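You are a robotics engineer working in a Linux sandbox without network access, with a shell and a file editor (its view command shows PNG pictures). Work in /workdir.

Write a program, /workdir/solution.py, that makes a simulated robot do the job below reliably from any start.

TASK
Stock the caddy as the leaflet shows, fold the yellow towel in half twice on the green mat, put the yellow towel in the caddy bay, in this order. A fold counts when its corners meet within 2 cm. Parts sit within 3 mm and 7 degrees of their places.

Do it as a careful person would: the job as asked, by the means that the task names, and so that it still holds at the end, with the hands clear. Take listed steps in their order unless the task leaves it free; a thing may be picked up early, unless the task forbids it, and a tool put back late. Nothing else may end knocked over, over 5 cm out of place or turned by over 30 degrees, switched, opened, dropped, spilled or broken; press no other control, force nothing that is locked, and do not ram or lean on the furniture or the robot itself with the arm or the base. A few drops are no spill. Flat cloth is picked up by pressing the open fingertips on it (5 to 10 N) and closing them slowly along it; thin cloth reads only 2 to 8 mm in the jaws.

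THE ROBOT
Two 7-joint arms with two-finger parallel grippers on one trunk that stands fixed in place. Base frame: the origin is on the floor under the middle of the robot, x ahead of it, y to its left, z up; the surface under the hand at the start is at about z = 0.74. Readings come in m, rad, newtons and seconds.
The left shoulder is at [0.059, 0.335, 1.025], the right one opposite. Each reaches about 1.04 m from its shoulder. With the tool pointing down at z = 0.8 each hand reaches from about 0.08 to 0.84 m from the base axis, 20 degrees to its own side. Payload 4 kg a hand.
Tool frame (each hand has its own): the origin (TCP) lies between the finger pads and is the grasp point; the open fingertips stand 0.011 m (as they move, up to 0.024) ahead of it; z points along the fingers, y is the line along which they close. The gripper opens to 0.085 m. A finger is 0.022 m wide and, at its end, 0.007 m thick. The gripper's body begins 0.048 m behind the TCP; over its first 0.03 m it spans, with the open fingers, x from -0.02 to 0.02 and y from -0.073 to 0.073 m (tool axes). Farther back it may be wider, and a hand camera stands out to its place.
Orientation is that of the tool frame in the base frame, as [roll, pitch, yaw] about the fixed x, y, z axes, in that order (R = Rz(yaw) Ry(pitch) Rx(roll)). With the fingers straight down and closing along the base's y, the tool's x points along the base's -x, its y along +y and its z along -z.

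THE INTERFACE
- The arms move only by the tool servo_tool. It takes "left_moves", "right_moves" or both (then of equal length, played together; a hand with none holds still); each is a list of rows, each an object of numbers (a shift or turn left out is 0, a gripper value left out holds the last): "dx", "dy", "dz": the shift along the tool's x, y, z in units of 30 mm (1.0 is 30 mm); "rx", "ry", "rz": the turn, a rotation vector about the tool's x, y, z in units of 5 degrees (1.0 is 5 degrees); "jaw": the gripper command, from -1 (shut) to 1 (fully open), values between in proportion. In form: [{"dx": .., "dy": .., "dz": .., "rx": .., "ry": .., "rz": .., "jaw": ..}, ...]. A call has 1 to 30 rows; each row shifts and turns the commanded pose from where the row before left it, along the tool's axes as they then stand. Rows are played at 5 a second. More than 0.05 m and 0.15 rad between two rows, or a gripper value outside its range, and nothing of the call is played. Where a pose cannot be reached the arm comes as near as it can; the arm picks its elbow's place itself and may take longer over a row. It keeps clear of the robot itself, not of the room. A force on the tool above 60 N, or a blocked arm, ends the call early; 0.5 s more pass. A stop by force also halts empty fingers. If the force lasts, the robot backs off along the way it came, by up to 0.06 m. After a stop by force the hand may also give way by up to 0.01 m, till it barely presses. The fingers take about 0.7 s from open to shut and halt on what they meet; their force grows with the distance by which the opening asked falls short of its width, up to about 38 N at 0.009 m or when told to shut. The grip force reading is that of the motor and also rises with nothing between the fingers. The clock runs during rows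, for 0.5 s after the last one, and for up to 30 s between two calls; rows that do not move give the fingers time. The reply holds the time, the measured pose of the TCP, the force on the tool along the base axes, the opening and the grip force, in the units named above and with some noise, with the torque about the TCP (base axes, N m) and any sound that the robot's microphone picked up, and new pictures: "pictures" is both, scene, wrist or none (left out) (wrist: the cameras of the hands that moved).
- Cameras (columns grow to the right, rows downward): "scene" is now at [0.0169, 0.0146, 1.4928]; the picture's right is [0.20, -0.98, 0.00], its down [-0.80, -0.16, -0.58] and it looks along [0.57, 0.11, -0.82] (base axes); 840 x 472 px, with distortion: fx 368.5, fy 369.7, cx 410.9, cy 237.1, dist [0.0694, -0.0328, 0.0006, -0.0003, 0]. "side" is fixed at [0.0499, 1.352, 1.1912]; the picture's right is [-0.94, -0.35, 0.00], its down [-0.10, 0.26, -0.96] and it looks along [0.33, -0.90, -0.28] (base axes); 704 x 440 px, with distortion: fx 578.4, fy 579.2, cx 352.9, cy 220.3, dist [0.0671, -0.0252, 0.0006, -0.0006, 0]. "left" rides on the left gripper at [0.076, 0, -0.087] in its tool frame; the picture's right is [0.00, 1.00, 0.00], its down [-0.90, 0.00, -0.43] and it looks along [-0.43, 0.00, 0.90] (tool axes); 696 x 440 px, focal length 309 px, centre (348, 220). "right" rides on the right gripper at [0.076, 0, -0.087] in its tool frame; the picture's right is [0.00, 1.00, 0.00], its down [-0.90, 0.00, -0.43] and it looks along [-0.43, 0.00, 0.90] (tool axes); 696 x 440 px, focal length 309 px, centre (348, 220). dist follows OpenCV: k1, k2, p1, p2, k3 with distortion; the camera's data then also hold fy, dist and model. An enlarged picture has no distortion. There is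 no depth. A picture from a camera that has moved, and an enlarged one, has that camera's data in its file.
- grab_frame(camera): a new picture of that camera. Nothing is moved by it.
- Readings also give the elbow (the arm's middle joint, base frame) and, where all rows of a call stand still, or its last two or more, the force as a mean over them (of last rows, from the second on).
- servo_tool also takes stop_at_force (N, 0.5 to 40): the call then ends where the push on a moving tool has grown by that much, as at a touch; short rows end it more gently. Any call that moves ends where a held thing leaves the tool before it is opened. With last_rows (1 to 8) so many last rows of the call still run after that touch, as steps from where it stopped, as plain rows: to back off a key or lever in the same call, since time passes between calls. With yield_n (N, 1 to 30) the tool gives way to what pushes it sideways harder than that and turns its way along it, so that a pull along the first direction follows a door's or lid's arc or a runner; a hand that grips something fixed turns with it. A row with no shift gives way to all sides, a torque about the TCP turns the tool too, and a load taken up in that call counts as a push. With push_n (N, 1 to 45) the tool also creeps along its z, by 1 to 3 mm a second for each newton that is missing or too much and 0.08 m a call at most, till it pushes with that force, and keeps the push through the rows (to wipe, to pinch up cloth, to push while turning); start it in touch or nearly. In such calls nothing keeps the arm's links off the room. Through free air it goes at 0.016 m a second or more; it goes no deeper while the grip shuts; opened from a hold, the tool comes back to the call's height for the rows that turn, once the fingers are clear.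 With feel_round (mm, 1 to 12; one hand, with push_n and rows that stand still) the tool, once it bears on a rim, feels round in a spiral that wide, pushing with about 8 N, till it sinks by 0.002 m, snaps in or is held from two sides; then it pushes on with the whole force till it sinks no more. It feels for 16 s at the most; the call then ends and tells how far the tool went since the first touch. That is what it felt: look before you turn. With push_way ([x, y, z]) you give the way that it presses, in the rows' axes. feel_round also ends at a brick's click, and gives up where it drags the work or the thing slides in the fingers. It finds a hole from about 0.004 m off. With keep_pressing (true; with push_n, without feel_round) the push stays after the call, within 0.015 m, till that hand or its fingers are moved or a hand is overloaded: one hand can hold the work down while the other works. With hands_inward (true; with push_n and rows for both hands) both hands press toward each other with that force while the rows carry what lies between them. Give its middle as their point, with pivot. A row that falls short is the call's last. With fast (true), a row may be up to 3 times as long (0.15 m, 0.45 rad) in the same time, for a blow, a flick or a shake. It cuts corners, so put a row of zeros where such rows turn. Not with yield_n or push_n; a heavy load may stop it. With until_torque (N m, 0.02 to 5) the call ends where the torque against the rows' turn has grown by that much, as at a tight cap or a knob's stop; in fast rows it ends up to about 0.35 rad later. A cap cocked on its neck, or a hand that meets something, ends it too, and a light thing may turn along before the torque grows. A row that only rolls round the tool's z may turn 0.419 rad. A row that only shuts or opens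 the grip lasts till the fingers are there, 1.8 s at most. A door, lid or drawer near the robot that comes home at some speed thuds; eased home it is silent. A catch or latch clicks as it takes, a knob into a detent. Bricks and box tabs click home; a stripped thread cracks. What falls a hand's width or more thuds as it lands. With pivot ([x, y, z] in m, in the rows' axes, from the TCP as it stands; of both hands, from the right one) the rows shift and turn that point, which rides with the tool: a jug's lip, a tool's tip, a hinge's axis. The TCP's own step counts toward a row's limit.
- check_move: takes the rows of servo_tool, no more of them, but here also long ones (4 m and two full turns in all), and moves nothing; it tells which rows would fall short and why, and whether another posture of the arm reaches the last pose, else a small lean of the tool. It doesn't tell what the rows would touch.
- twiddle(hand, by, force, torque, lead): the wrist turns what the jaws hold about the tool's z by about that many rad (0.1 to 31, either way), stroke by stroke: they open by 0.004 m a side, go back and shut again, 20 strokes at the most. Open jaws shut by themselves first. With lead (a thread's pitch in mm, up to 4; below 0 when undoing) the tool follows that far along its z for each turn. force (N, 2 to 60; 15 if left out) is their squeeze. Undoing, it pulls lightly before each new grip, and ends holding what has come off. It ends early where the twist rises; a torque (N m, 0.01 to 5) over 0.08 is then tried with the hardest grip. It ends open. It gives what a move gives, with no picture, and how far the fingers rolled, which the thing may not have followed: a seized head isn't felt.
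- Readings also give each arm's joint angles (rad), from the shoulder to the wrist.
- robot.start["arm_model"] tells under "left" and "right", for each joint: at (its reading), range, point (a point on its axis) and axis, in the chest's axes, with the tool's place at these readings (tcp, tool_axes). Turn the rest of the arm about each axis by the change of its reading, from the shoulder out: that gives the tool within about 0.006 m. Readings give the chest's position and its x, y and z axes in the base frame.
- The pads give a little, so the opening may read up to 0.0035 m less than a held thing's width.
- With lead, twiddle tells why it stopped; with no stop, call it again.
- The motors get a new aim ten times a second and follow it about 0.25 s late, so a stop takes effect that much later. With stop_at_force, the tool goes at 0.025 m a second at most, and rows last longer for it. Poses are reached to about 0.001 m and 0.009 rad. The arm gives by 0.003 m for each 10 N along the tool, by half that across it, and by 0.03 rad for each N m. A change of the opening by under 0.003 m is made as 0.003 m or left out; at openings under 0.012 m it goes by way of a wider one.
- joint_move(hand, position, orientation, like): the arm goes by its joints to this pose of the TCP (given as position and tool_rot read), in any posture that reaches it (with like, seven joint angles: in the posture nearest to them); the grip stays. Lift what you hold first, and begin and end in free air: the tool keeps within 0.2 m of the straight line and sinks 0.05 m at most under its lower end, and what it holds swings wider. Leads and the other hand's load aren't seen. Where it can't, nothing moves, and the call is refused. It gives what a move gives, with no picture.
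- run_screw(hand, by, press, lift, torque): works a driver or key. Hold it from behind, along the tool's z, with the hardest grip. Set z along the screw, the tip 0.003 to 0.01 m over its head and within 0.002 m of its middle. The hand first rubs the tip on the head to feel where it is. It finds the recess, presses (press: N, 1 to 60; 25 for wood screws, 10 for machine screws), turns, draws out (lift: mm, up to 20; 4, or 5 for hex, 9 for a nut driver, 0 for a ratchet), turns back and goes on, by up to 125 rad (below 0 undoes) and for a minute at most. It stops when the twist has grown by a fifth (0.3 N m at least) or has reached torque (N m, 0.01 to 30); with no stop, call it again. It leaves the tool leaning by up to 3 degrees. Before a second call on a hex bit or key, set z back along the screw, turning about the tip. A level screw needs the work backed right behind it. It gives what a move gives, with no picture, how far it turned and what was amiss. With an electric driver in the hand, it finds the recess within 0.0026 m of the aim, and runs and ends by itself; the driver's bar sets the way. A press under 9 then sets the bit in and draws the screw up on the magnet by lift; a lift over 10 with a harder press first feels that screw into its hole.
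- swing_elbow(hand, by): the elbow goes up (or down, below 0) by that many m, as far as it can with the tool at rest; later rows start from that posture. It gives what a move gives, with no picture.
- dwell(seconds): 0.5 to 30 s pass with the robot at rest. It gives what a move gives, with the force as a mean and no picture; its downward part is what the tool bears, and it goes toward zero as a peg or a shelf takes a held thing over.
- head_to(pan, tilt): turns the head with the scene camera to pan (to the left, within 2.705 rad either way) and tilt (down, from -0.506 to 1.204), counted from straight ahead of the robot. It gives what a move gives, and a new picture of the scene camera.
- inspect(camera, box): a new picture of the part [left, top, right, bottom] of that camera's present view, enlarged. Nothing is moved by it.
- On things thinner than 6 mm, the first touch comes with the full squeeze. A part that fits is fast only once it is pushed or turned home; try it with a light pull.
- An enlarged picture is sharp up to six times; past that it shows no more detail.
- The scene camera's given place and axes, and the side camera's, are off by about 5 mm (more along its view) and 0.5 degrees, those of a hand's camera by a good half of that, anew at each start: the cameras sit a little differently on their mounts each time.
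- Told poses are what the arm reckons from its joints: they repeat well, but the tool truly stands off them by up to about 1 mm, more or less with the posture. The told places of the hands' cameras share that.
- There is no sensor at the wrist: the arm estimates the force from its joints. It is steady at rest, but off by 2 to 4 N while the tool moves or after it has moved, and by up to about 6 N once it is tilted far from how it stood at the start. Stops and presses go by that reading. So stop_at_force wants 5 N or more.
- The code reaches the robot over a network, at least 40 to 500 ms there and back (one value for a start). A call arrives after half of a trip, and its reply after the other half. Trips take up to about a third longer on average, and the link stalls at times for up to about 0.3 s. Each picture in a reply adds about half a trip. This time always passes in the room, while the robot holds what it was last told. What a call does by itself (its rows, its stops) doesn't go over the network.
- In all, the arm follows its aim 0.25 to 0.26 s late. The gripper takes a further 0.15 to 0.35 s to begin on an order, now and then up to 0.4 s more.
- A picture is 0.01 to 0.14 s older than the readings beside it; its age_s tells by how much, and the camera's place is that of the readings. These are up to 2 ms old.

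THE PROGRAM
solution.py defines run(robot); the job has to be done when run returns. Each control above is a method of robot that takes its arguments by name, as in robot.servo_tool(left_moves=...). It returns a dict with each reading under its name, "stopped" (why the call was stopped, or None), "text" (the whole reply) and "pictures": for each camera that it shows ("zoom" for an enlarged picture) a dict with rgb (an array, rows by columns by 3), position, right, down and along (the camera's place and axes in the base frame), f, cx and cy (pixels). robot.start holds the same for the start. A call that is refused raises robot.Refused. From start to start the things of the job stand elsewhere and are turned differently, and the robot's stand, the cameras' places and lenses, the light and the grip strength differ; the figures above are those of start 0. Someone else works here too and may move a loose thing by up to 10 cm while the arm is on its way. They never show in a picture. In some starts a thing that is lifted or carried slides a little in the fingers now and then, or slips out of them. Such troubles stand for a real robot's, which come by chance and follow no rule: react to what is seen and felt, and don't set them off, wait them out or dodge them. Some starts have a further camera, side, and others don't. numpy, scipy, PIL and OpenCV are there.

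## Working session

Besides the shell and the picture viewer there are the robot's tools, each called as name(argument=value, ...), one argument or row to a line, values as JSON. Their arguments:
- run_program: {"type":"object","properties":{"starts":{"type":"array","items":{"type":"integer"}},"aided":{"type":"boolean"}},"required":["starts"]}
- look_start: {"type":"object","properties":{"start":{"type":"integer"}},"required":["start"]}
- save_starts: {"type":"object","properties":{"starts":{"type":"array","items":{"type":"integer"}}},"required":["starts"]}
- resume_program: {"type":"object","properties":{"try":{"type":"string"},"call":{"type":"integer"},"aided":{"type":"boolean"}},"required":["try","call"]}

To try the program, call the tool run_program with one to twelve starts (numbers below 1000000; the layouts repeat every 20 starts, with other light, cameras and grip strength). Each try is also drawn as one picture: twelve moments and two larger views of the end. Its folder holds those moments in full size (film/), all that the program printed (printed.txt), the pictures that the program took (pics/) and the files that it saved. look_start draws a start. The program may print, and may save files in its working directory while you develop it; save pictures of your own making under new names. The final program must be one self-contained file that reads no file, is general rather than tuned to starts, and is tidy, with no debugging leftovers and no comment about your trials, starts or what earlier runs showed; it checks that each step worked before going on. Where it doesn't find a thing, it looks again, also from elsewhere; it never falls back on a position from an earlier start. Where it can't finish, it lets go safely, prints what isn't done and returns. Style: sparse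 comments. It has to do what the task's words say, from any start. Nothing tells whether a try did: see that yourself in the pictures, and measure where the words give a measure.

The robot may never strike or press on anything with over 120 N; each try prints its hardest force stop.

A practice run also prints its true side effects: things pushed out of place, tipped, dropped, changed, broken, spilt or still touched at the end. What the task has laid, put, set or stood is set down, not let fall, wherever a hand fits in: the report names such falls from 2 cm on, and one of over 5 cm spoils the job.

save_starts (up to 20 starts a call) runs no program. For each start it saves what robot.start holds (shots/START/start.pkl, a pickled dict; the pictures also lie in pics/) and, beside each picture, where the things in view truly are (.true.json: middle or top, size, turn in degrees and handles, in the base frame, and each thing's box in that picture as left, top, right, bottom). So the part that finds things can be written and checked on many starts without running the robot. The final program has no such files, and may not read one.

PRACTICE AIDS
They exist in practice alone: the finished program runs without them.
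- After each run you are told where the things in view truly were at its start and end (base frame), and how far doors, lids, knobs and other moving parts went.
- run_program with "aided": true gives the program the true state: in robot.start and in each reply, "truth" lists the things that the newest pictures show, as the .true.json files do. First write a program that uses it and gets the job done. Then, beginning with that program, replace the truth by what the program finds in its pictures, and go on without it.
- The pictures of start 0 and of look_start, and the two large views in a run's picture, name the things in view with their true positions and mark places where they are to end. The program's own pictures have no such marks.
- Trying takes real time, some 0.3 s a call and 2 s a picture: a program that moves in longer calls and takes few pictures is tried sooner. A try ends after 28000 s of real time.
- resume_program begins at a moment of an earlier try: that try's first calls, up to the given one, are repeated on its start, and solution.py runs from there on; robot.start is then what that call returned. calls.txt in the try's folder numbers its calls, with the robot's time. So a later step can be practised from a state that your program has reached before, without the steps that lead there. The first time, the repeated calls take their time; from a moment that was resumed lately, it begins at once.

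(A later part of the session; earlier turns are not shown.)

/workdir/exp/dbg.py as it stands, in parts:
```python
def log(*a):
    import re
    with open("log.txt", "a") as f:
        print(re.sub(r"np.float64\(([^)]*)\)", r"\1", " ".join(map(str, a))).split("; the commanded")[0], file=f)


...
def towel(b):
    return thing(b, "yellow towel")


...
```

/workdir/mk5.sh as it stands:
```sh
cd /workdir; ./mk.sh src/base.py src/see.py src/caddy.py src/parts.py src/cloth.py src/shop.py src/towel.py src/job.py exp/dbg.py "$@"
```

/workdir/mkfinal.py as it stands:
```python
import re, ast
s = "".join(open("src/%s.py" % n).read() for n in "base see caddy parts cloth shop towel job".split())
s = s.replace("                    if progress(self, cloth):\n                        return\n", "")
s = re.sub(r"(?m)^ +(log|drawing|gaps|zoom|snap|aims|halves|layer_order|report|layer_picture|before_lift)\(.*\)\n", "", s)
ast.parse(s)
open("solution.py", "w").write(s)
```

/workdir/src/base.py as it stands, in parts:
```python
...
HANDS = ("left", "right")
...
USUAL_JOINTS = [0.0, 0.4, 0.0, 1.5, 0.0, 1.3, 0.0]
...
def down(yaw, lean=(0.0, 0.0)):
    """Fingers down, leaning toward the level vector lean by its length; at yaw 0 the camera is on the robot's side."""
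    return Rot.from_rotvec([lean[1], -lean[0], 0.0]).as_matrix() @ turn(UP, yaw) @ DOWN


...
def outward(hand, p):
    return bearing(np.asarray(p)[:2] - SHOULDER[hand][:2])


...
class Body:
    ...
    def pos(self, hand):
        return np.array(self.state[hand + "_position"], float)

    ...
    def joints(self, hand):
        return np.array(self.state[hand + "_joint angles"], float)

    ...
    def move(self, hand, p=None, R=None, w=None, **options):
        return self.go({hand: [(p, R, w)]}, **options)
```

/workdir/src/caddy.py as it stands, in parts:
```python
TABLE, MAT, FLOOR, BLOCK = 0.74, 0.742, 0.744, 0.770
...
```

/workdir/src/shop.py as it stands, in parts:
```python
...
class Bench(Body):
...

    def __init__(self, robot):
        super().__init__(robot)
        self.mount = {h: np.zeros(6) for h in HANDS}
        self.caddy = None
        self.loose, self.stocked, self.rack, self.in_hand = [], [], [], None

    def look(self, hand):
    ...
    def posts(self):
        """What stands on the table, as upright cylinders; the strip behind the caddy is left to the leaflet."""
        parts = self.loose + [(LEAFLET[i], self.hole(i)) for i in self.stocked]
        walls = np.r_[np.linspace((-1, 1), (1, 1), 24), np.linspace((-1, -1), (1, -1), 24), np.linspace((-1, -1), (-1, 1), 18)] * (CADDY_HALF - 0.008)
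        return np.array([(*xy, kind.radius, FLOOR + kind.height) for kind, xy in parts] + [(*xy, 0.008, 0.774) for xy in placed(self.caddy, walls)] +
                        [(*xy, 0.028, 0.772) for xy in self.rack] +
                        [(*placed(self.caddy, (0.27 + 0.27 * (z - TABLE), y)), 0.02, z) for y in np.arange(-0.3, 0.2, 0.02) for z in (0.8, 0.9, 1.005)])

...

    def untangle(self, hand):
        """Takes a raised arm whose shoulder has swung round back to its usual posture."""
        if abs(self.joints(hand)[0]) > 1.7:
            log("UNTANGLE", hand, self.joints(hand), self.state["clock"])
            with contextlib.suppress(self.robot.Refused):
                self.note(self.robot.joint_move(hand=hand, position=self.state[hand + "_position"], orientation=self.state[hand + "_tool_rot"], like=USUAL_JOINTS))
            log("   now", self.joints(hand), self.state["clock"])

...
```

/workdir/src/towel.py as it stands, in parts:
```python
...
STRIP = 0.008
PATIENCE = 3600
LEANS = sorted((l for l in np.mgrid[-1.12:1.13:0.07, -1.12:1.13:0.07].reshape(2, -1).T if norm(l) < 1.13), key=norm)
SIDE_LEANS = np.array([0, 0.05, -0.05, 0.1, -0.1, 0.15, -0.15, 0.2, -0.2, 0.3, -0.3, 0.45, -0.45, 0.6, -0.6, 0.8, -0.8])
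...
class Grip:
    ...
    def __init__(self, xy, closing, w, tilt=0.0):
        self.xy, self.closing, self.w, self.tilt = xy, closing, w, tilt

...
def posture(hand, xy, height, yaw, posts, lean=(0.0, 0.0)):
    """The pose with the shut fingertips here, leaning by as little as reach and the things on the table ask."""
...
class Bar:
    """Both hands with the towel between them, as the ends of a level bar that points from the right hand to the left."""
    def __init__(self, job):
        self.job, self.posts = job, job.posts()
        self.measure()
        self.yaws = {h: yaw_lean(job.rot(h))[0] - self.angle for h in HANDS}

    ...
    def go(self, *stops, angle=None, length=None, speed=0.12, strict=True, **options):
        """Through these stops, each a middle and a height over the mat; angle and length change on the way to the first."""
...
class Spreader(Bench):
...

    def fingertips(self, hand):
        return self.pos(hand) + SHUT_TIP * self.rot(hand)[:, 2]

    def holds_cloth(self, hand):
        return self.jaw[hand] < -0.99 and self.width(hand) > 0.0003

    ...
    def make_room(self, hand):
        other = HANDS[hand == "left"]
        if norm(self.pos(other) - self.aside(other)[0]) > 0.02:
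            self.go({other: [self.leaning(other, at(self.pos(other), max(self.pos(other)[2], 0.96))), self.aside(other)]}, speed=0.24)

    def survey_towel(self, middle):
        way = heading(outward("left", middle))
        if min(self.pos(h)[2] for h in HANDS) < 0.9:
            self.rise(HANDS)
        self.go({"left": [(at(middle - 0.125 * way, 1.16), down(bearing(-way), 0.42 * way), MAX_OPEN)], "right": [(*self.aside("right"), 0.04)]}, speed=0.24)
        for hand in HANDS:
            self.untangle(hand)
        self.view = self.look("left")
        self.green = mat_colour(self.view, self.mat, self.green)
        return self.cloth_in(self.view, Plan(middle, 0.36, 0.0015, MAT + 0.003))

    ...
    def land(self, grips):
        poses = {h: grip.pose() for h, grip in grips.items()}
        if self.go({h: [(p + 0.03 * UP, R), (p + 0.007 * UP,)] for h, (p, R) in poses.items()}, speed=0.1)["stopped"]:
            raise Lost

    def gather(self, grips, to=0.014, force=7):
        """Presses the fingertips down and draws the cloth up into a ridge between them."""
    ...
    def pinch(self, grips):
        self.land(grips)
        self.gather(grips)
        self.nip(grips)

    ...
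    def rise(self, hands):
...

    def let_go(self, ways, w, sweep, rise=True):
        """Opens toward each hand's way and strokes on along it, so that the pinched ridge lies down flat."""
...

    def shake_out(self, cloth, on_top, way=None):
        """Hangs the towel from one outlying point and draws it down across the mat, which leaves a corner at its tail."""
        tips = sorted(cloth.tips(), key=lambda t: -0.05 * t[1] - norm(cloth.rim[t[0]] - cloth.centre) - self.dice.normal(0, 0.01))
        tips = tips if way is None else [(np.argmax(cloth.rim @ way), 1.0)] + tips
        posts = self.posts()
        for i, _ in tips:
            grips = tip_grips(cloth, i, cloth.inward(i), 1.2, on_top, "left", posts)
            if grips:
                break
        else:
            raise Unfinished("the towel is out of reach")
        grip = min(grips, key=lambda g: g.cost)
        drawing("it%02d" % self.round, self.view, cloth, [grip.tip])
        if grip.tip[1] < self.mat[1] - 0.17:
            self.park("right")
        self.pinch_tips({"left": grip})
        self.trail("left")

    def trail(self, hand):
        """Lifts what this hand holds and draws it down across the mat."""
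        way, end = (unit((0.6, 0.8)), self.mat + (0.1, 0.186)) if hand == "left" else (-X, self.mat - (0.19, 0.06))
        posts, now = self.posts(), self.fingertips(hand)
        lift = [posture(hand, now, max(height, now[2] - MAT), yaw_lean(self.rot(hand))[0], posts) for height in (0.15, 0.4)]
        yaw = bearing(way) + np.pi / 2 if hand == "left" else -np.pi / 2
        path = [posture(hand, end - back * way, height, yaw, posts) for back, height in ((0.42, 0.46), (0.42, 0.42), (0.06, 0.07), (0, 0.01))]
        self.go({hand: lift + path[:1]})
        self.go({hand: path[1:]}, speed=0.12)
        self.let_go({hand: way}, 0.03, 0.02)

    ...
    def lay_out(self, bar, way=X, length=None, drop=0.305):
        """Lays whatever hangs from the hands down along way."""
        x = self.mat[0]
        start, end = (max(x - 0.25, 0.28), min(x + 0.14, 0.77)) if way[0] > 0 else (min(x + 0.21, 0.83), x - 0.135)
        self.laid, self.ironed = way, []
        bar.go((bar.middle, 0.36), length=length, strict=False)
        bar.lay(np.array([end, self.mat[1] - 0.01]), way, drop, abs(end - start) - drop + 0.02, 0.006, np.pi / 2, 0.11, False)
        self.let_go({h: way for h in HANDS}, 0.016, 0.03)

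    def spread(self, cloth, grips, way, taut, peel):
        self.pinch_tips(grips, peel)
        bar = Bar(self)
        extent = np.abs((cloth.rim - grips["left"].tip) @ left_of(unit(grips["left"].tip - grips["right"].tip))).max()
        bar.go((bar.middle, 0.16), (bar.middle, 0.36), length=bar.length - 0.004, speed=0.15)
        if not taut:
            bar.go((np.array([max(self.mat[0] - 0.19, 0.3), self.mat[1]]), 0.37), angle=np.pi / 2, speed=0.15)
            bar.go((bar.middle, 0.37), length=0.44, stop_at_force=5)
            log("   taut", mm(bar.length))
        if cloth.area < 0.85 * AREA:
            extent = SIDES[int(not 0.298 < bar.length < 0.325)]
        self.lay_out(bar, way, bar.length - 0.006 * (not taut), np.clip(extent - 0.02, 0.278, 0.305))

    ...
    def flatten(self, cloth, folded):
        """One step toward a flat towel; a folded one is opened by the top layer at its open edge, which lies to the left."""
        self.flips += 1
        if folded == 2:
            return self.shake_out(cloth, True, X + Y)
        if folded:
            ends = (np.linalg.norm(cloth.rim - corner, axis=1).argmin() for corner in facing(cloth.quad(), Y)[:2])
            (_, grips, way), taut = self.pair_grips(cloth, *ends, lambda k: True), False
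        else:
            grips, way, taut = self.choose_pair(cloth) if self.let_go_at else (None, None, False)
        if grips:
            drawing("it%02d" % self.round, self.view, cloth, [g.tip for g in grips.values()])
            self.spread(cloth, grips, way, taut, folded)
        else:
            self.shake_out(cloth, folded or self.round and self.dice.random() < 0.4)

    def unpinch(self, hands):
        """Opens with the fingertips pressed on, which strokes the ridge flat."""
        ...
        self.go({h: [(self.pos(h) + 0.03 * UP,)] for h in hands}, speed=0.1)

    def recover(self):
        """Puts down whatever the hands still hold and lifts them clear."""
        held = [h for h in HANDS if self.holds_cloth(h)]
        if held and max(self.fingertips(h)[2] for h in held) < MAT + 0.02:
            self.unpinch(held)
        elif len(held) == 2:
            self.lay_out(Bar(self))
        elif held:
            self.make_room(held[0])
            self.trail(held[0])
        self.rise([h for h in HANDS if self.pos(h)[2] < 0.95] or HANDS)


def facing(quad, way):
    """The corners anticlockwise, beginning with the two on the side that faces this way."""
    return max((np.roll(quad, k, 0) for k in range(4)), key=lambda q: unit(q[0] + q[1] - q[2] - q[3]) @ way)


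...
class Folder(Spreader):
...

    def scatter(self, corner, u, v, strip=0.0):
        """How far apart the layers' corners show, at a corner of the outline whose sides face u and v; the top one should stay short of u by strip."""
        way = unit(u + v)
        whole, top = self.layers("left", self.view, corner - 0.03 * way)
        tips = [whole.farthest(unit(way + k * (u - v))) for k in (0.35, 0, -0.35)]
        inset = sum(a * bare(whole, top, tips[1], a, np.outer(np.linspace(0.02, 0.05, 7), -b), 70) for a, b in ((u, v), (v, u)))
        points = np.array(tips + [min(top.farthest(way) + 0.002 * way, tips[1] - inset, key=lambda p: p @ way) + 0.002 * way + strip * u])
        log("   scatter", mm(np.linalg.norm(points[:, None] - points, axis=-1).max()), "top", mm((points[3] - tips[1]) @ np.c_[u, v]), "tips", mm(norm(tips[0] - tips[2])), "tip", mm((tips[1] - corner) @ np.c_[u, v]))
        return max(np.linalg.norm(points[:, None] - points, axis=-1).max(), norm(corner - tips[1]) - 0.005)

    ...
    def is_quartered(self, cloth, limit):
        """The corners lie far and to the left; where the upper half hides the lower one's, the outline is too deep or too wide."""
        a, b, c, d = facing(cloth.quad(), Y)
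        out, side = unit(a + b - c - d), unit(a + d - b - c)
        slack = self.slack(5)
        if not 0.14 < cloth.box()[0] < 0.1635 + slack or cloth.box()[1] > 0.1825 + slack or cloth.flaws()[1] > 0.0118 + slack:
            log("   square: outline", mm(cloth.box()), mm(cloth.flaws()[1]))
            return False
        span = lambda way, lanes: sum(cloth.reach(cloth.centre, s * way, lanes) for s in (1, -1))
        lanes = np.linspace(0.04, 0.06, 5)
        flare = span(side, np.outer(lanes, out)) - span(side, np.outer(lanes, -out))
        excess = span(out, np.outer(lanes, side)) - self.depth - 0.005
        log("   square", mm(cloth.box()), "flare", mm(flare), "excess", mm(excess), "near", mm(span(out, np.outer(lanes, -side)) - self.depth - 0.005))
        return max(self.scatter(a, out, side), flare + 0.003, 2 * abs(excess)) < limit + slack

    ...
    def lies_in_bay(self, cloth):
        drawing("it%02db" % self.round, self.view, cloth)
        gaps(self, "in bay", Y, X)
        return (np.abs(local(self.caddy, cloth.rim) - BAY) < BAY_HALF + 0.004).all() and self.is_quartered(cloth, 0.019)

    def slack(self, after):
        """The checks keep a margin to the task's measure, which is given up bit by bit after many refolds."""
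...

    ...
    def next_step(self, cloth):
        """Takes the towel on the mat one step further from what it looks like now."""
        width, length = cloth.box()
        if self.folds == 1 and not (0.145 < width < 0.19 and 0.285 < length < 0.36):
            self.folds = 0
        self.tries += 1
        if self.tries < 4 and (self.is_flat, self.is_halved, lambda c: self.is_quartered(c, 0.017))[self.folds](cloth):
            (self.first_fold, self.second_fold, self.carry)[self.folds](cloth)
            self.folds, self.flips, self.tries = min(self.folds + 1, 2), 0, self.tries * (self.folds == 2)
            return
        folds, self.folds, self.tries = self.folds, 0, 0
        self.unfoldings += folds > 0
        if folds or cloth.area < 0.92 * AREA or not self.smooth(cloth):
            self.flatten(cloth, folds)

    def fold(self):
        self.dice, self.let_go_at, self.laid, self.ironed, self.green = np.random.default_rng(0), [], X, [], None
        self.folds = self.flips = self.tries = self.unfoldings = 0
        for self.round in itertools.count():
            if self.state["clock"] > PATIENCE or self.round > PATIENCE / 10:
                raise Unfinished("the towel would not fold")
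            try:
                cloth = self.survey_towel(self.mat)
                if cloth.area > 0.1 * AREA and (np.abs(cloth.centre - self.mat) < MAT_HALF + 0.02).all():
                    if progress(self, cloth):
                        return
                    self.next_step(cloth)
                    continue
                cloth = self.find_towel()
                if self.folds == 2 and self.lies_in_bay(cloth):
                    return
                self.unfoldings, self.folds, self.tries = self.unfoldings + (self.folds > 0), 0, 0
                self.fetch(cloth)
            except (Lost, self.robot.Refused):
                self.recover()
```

```bash
cd /workdir; python3 - <<'E'
s=open('src/towel.py').read()
def rep(a,b):
    global s
    assert s.count(a)==1,(a,s.count(a))
    s=s.replace(a,b)
# never open high up
rep('''    def shake_out(self''','''    def set_free(self, ways, w, sweep):
        """Lets go only if the hands have come down."""
        if max(self.fingertips(h)[2] for h in ways) > MAT + 0.06:
            raise Lost
        self.let_go(ways, w, sweep)

    def shake_out(self''')
rep('''        self.go({hand: lift + path[:1]})
        self.go({hand: path[1:]}, speed=0.12)
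        self.let_go({hand: way}, 0.03, 0.02)''','''        self.go({hand: lift + path[:1]})
        self.go({hand: path[1:]}, speed=0.12)
        self.set_free({hand: way}, 0.03, 0.02)''')
rep('''        self.let_go({h: way for h in HANDS}, 0.016, 0.03)''','''        self.set_free({h: way for h in HANDS}, 0.016, 0.03)''')
a=s.index('    def recover(self):'); b=s.index('def facing(')
s=s[:a]+'''    def put_down(self, hand):
        """Lowers what this hand holds onto the middle of the mat."""
        path = [posture(hand, self.mat, height, outward(hand, self.mat) + np.pi, self.posts()) for height in (0.4, 0.02)]
        self.go({hand: path[:1]})
        self.untangle(hand, True)
        self.go({hand: path}, speed=0.12)
        self.let_go({hand: X}, 0.03, 0.0)

    def recover(self):
        """Puts down whatever the hands still hold, by ever simpler means, and lifts them clear."""
        for attempt in range(3):
            held = [h for h in HANDS if self.holds_cloth(h)]
            with contextlib.suppress(Lost, self.robot.Refused):
                if held and max(self.fingertips(h)[2] for h in held) < MAT + 0.02:
                    self.unpinch(held)
                elif len(held) == 2 and attempt == 0:
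                    self.lay_out(Bar(self))
                elif held:
                    self.move(HANDS[held[0] == "left"], w=0.04)
                    self.make_room(held[0])
                    (self.trail, self.put_down)[attempt == 2](held[0])
        self.rise([h for h in HANDS if self.pos(h)[2] < 0.95] or HANDS)
        self.mishaps += 1


'''+s[b:]
rep('''            self.untangle(hand)
        self.view''','''            self.untangle(hand, self.mishaps > 1)
        self.view''')
rep('''                    self.next_step(cloth)
''','''                    self.next_step(cloth)
                    self.mishaps = 0
''')
rep('''        self.dice, self.let_go_at, self.laid, self.ironed, self.green = np.random.default_rng(0), [], X, [], None
        self.folds = self.flips = self.tries = self.unfoldings = 0
''','')
rep('''    def fingertips(self, hand):''','''    def __init__(self, robot):
        super().__init__(robot)
        self.dice, self.let_go_at, self.laid, self.ironed, self.green = np.random.default_rng(0), [], X, [], None
        self.folds = self.flips = self.tries = self.unfoldings = self.mishaps = 0

    def fingertips(self, hand):''')
# keep the hanging towel off the table's edge
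rep("(max(x - 0.25, 0.28), min(x + 0.14, 0.77))","(max(x - 0.21, 0.28), min(x + 0.15, 0.785))")
rep("max(self.mat[0] - 0.19, 0.3)","max(self.mat[0] - 0.14, 0.3)")
# one try at the second fold
rep('''        self.land(grips)
        self.gather(grips, force=5)''','''        # A ridge that is let go again leaves a ruck, so this is the last try.
        self.tries = TRIES
        self.land(grips)
        self.gather(grips, force=5)''')
rep("self.tries < 4 and","self.tries <= TRIES and")
rep("PATIENCE = 3600\n","TRIES = 3\nPATIENCE = 2900\n")
rep("        if folded == 2:\n","        if folded == 2 or folded and self.unfoldings % 4 == 0:\n")
rep("slack = self.slack(5)","slack = self.slack(12)")
rep("self.is_quartered(cloth, 0.019)","self.is_quartered(cloth, 0.016)")
rep("def scatter(self, corner, u, v, strip=0.0):","def scatter(self, corner, u, v, strip=0.0, fan=0.35):")
rep("for k in (0.35, 0, -0.35)]","for k in (0.35, 0, -fan)]")
open('src/towel.py','w').write(s)
s=open('src/shop.py').read()
rep('''    def untangle(self, hand):
        """Takes a raised arm whose shoulder has swung round back to its usual posture."""
        if abs(self.joints(hand)[0]) > 1.7:''','''    def untangle(self, hand, anyway=False):
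        """Takes a raised arm whose joints have swung round back to its usual posture."""
        if anyway or np.abs(self.joints(hand) - USUAL_JOINTS)[:6].max() > 1.7:''')
open('src/shop.py','w').write(s)
E
python3 mkfinal.py; sed -i "s/print(s,true,tag.*/print(s,true,tag,[round(1000*b.scatter(a,out,side,fan=f),1) for f in (0.35,0.48,0.53,0.58)])/" tmp/post2.py; (python3 tmp/post2.py | sed 's/np.float64//g' & timeout 100 python3 tmp/fake5.py 1 5 2>&1 | grep -v "survey" > tmp/fake.txt; wait); cat tmp/fake.txt
```

```text
140 5 mat [(7.9), (7.9), (7.9), (13.6)]
140 5 bay [(4.1), (4.1), (4.1), (7.4)]
142 21 mat [(6.6), (17.4), (19.4), (23.3)]
142 21 bay [(16.4), (17.8), (17.8), (17.8)]
143 13 mat [(10.8), (12.5), (12.5), (14.2)]
143 13 bay [(10.6), (10.6), (10.6), (17.3)]
144 12 mat [(4.2), (4.2), (4.2), (15.6)]
144 12 bay [(9.8), (13.4), (13.4), (13.4)]
146 10 mat [(3.9), (3.9), (9.3), (9.3)]
146 10 bay [(10.6), (11.8), (11.8), (11.8)]
147 7 mat [(3.9), (3.9), (7.7), (13.5)]
147 7 bay [(5.9), (5.9), (13.6), (21.4)]
148 20 mat [(12.8), (21.0), (21.0), (21.0)]
148 20 bay [(9.6), (21.7), (21.7), (21.7)]
149 17 mat [(12.6), (12.6), (12.6), (12.6)]
149 17 bay [(7.6), (22.7), (22.7), (22.7)]
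150 6 mat [(1.6), (2.0), (2.0), (2.0)]
150 6 bay [(1.9), (1.9), (1.9), (1.9)]
1 [0.65  0.235]
    0 gap 0.263 0.245 roll 2.92 [453, 102, 1034] [457, -292, 1023]
  done 13 9s
5 [0.5   0.135]
  done 13 9s
```

```bash
cd /workdir && grep -n "scatter\|PATIENCE" src/towel.py && cat mkfinal.py | head -40
```

```text
9:PATIENCE = 2900
558:    def scatter(self, corner, u, v, strip=0.0, fan=0.35):
565:        log("   scatter", mm(np.linalg.norm(points[:, None] - points, axis=-1).max()), "top", mm((points[3] - tips[1]) @ np.c_[u, v]), "tips", mm(norm(tips[0] - tips[2])), "tip", mm((tips[1] - corner) @ np.c_[u, v]))
570:        return all([self.scatter(p, unit(a + b - c - d), unit(p - q), STRIP) < 0.0135 + self.slack(1) for p, q in ((a, b), (b, a))])
585:        return max(self.scatter(a, out, side), flare + 0.003, 2 * abs(excess)) < limit + slack
749:            if self.state["clock"] > PATIENCE or self.round > PATIENCE / 10:
import re, ast
s = "".join(open("src/%s.py" % n).read() for n in "base see caddy parts cloth shop towel job".split())
s = s.replace("                    if progress(self, cloth):\n                        return\n", "")
s = re.sub(r"(?m)^ +(log|drawing|gaps|zoom|snap|aims|halves|layer_order|report|layer_picture|before_lift)\(.*\)\n", "", s)
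ast.parse(s)
open("solution.py", "w").write(s)
```

```bash
cd /workdir && sed -n 552,590p src/towel.py && sed -i 's/return max(self.scatter(a, out, side), flare/return max(self.scatter(a, out, side, fan=0.48), flare/' src/towel.py && sed -i 's/^PATIENCE = 2900/PATIENCE = 2400/' src/towel.py && python3 mkfinal.py && grep -n "fan=0.48\|^PATIENCE" solution.py && timeout 100 python3 tmp/fake5.py 1 5 | tail -5
```

```text
        spots = {h: (self.pos(h) - at(0.025 * way, 0), self.rot(h)) for h in HANDS}
        self.let_go({h: way for h in HANDS}, 0.016, 0.025, False)
        gaps(self, "fold1", -way, left_of(-way), True)
        self.drag(spots, (STRIP + 0.0025) * way)
        self.rise(HANDS)

    def scatter(self, corner, u, v, strip=0.0, fan=0.35):
        """How far apart the layers' corners show, at a corner of the outline whose sides face u and v; the top one should stay short of u by strip."""
        way = unit(u + v)
        whole, top = self.layers("left", self.view, corner - 0.03 * way)
        tips = [whole.farthest(unit(way + k * (u - v))) for k in (0.35, 0, -fan)]
        inset = sum(a * bare(whole, top, tips[1], a, np.outer(np.linspace(0.02, 0.05, 7), -b), 70) for a, b in ((u, v), (v, u)))
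        points = np.array(tips + [min(top.farthest(way) + 0.002 * way, tips[1] - inset, key=lambda p: p @ way) + 0.002 * way + strip * u])
        log("   scatter", mm(np.linalg.norm(points[:, None] - points, axis=-1).max()), "top", mm((points[3] - tips[1]) @ np.c_[u, v]), "tips", mm(norm(tips[0] - tips[2])), "tip", mm((tips[1] - corner) @ np.c_[u, v]))
        return max(np.linalg.norm(points[:, None] - points, axis=-1).max(), norm(corner - tips[1]) - 0.005)

    def is_halved(self, cloth):
        a, b, c, d = facing(cloth.quad(), Y)
        return all([self.scatter(p, unit(a + b - c - d), unit(p - q), STRIP) < 0.0135 + self.slack(1) for p, q in ((a, b), (b, a))])

    def is_quartered(self, cloth, limit):
        """The corners lie far and to the left; where the upper half hides the lower one's, the outline is too deep or too wide."""
        a, b, c, d = facing(cloth.quad(), Y)
        out, side = unit(a + b - c - d), unit(a + d - b - c)
        slack = self.slack(12)
        if not 0.14 < cloth.box()[0] < 0.1635 + slack or cloth.box()[1] > 0.1825 + slack or cloth.flaws()[1] > 0.0118 + slack:
            log("   square: outline", mm(cloth.box()), mm(cloth.flaws()[1]))
            return False
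        span = lambda way, lanes: sum(cloth.reach(cloth.centre, s * way, lanes) for s in (1, -1))
        lanes = np.linspace(0.04, 0.06, 5)
        flare = span(side, np.outer(lanes, out)) - span(side, np.outer(lanes, -out))
        excess = span(out, np.outer(lanes, side)) - self.depth - 0.005
        log("   square", mm(cloth.box()), "flare", mm(flare), "excess", mm(excess), "near", mm(span(out, np.outer(lanes, -side)) - self.depth - 0.005))
        return max(self.scatter(a, out, side), flare + 0.003, 2 * abs(excess)) < limit + slack

    def widen_strip(self, grip):
        """Draws the top layer back until the strip has room for the left fingertips; returns its width."""
        out, (p, R) = left_of(grip.closing), grip.pose()
        for tries_left in (2, 1, 0):
1093:PATIENCE = 2400
1648:        return max(self.scatter(a, out, side, fan=0.48), flare + 0.003, 2 * abs(excess)) < limit + slack
  survey 8 1
  survey 9 2
  survey 10 2
  survey 12 2
  done 13 9s
```

save_starts(
  starts=[0],
)

```text
shots/0: start.pkl, pics/000_scene.true.json, pics/000_right.true.json, pics/000_left.true.json, pics/000_side.true.json
```

```bash
cd /workdir && sed -i 's/^PATIENCE = 2400/PATIENCE = 2700/' src/towel.py && python3 mkfinal.py && grep -n "PATIENCE" solution.py && python3 -c "import ast;ast.parse(open('solution.py').read())" && cp solution.py tmp/final_108.py && sed -n 735,790p src/towel.py
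```

```text
1093:PATIENCE = 2700
1789:            if self.state["clock"] > PATIENCE or self.round > PATIENCE / 10:
        if self.folds == 1 and not (0.145 < width < 0.19 and 0.285 < length < 0.36):
            self.folds = 0
        self.tries += 1
        if self.tries <= TRIES and (self.is_flat, self.is_halved, lambda c: self.is_quartered(c, 0.017))[self.folds](cloth):
            (self.first_fold, self.second_fold, self.carry)[self.folds](cloth)
            self.folds, self.flips, self.tries = min(self.folds + 1, 2), 0, self.tries * (self.folds == 2)
            return
        folds, self.folds, self.tries = self.folds, 0, 0
        self.unfoldings += folds > 0
        if folds or cloth.area < 0.92 * AREA or not self.smooth(cloth):
            self.flatten(cloth, folds)

    def fold(self):
        for self.round in itertools.count():
            if self.state["clock"] > PATIENCE or self.round > PATIENCE / 10:
                raise Unfinished("the towel would not fold")
            try:
                cloth = self.survey_towel(self.mat)
                if cloth.area > 0.1 * AREA and (np.abs(cloth.centre - self.mat) < MAT_HALF + 0.02).all():
                    if progress(self, cloth):
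                        return
                    self.next_step(cloth)
                    self.mishaps = 0
                    continue
                cloth = self.find_towel()
                if self.folds == 2 and self.lies_in_bay(cloth):
                    return
                self.unfoldings, self.folds, self.tries = self.unfoldings + (self.folds > 0), 0, 0
                self.fetch(cloth)
            except (Lost, self.robot.Refused):
                self.recover()
```

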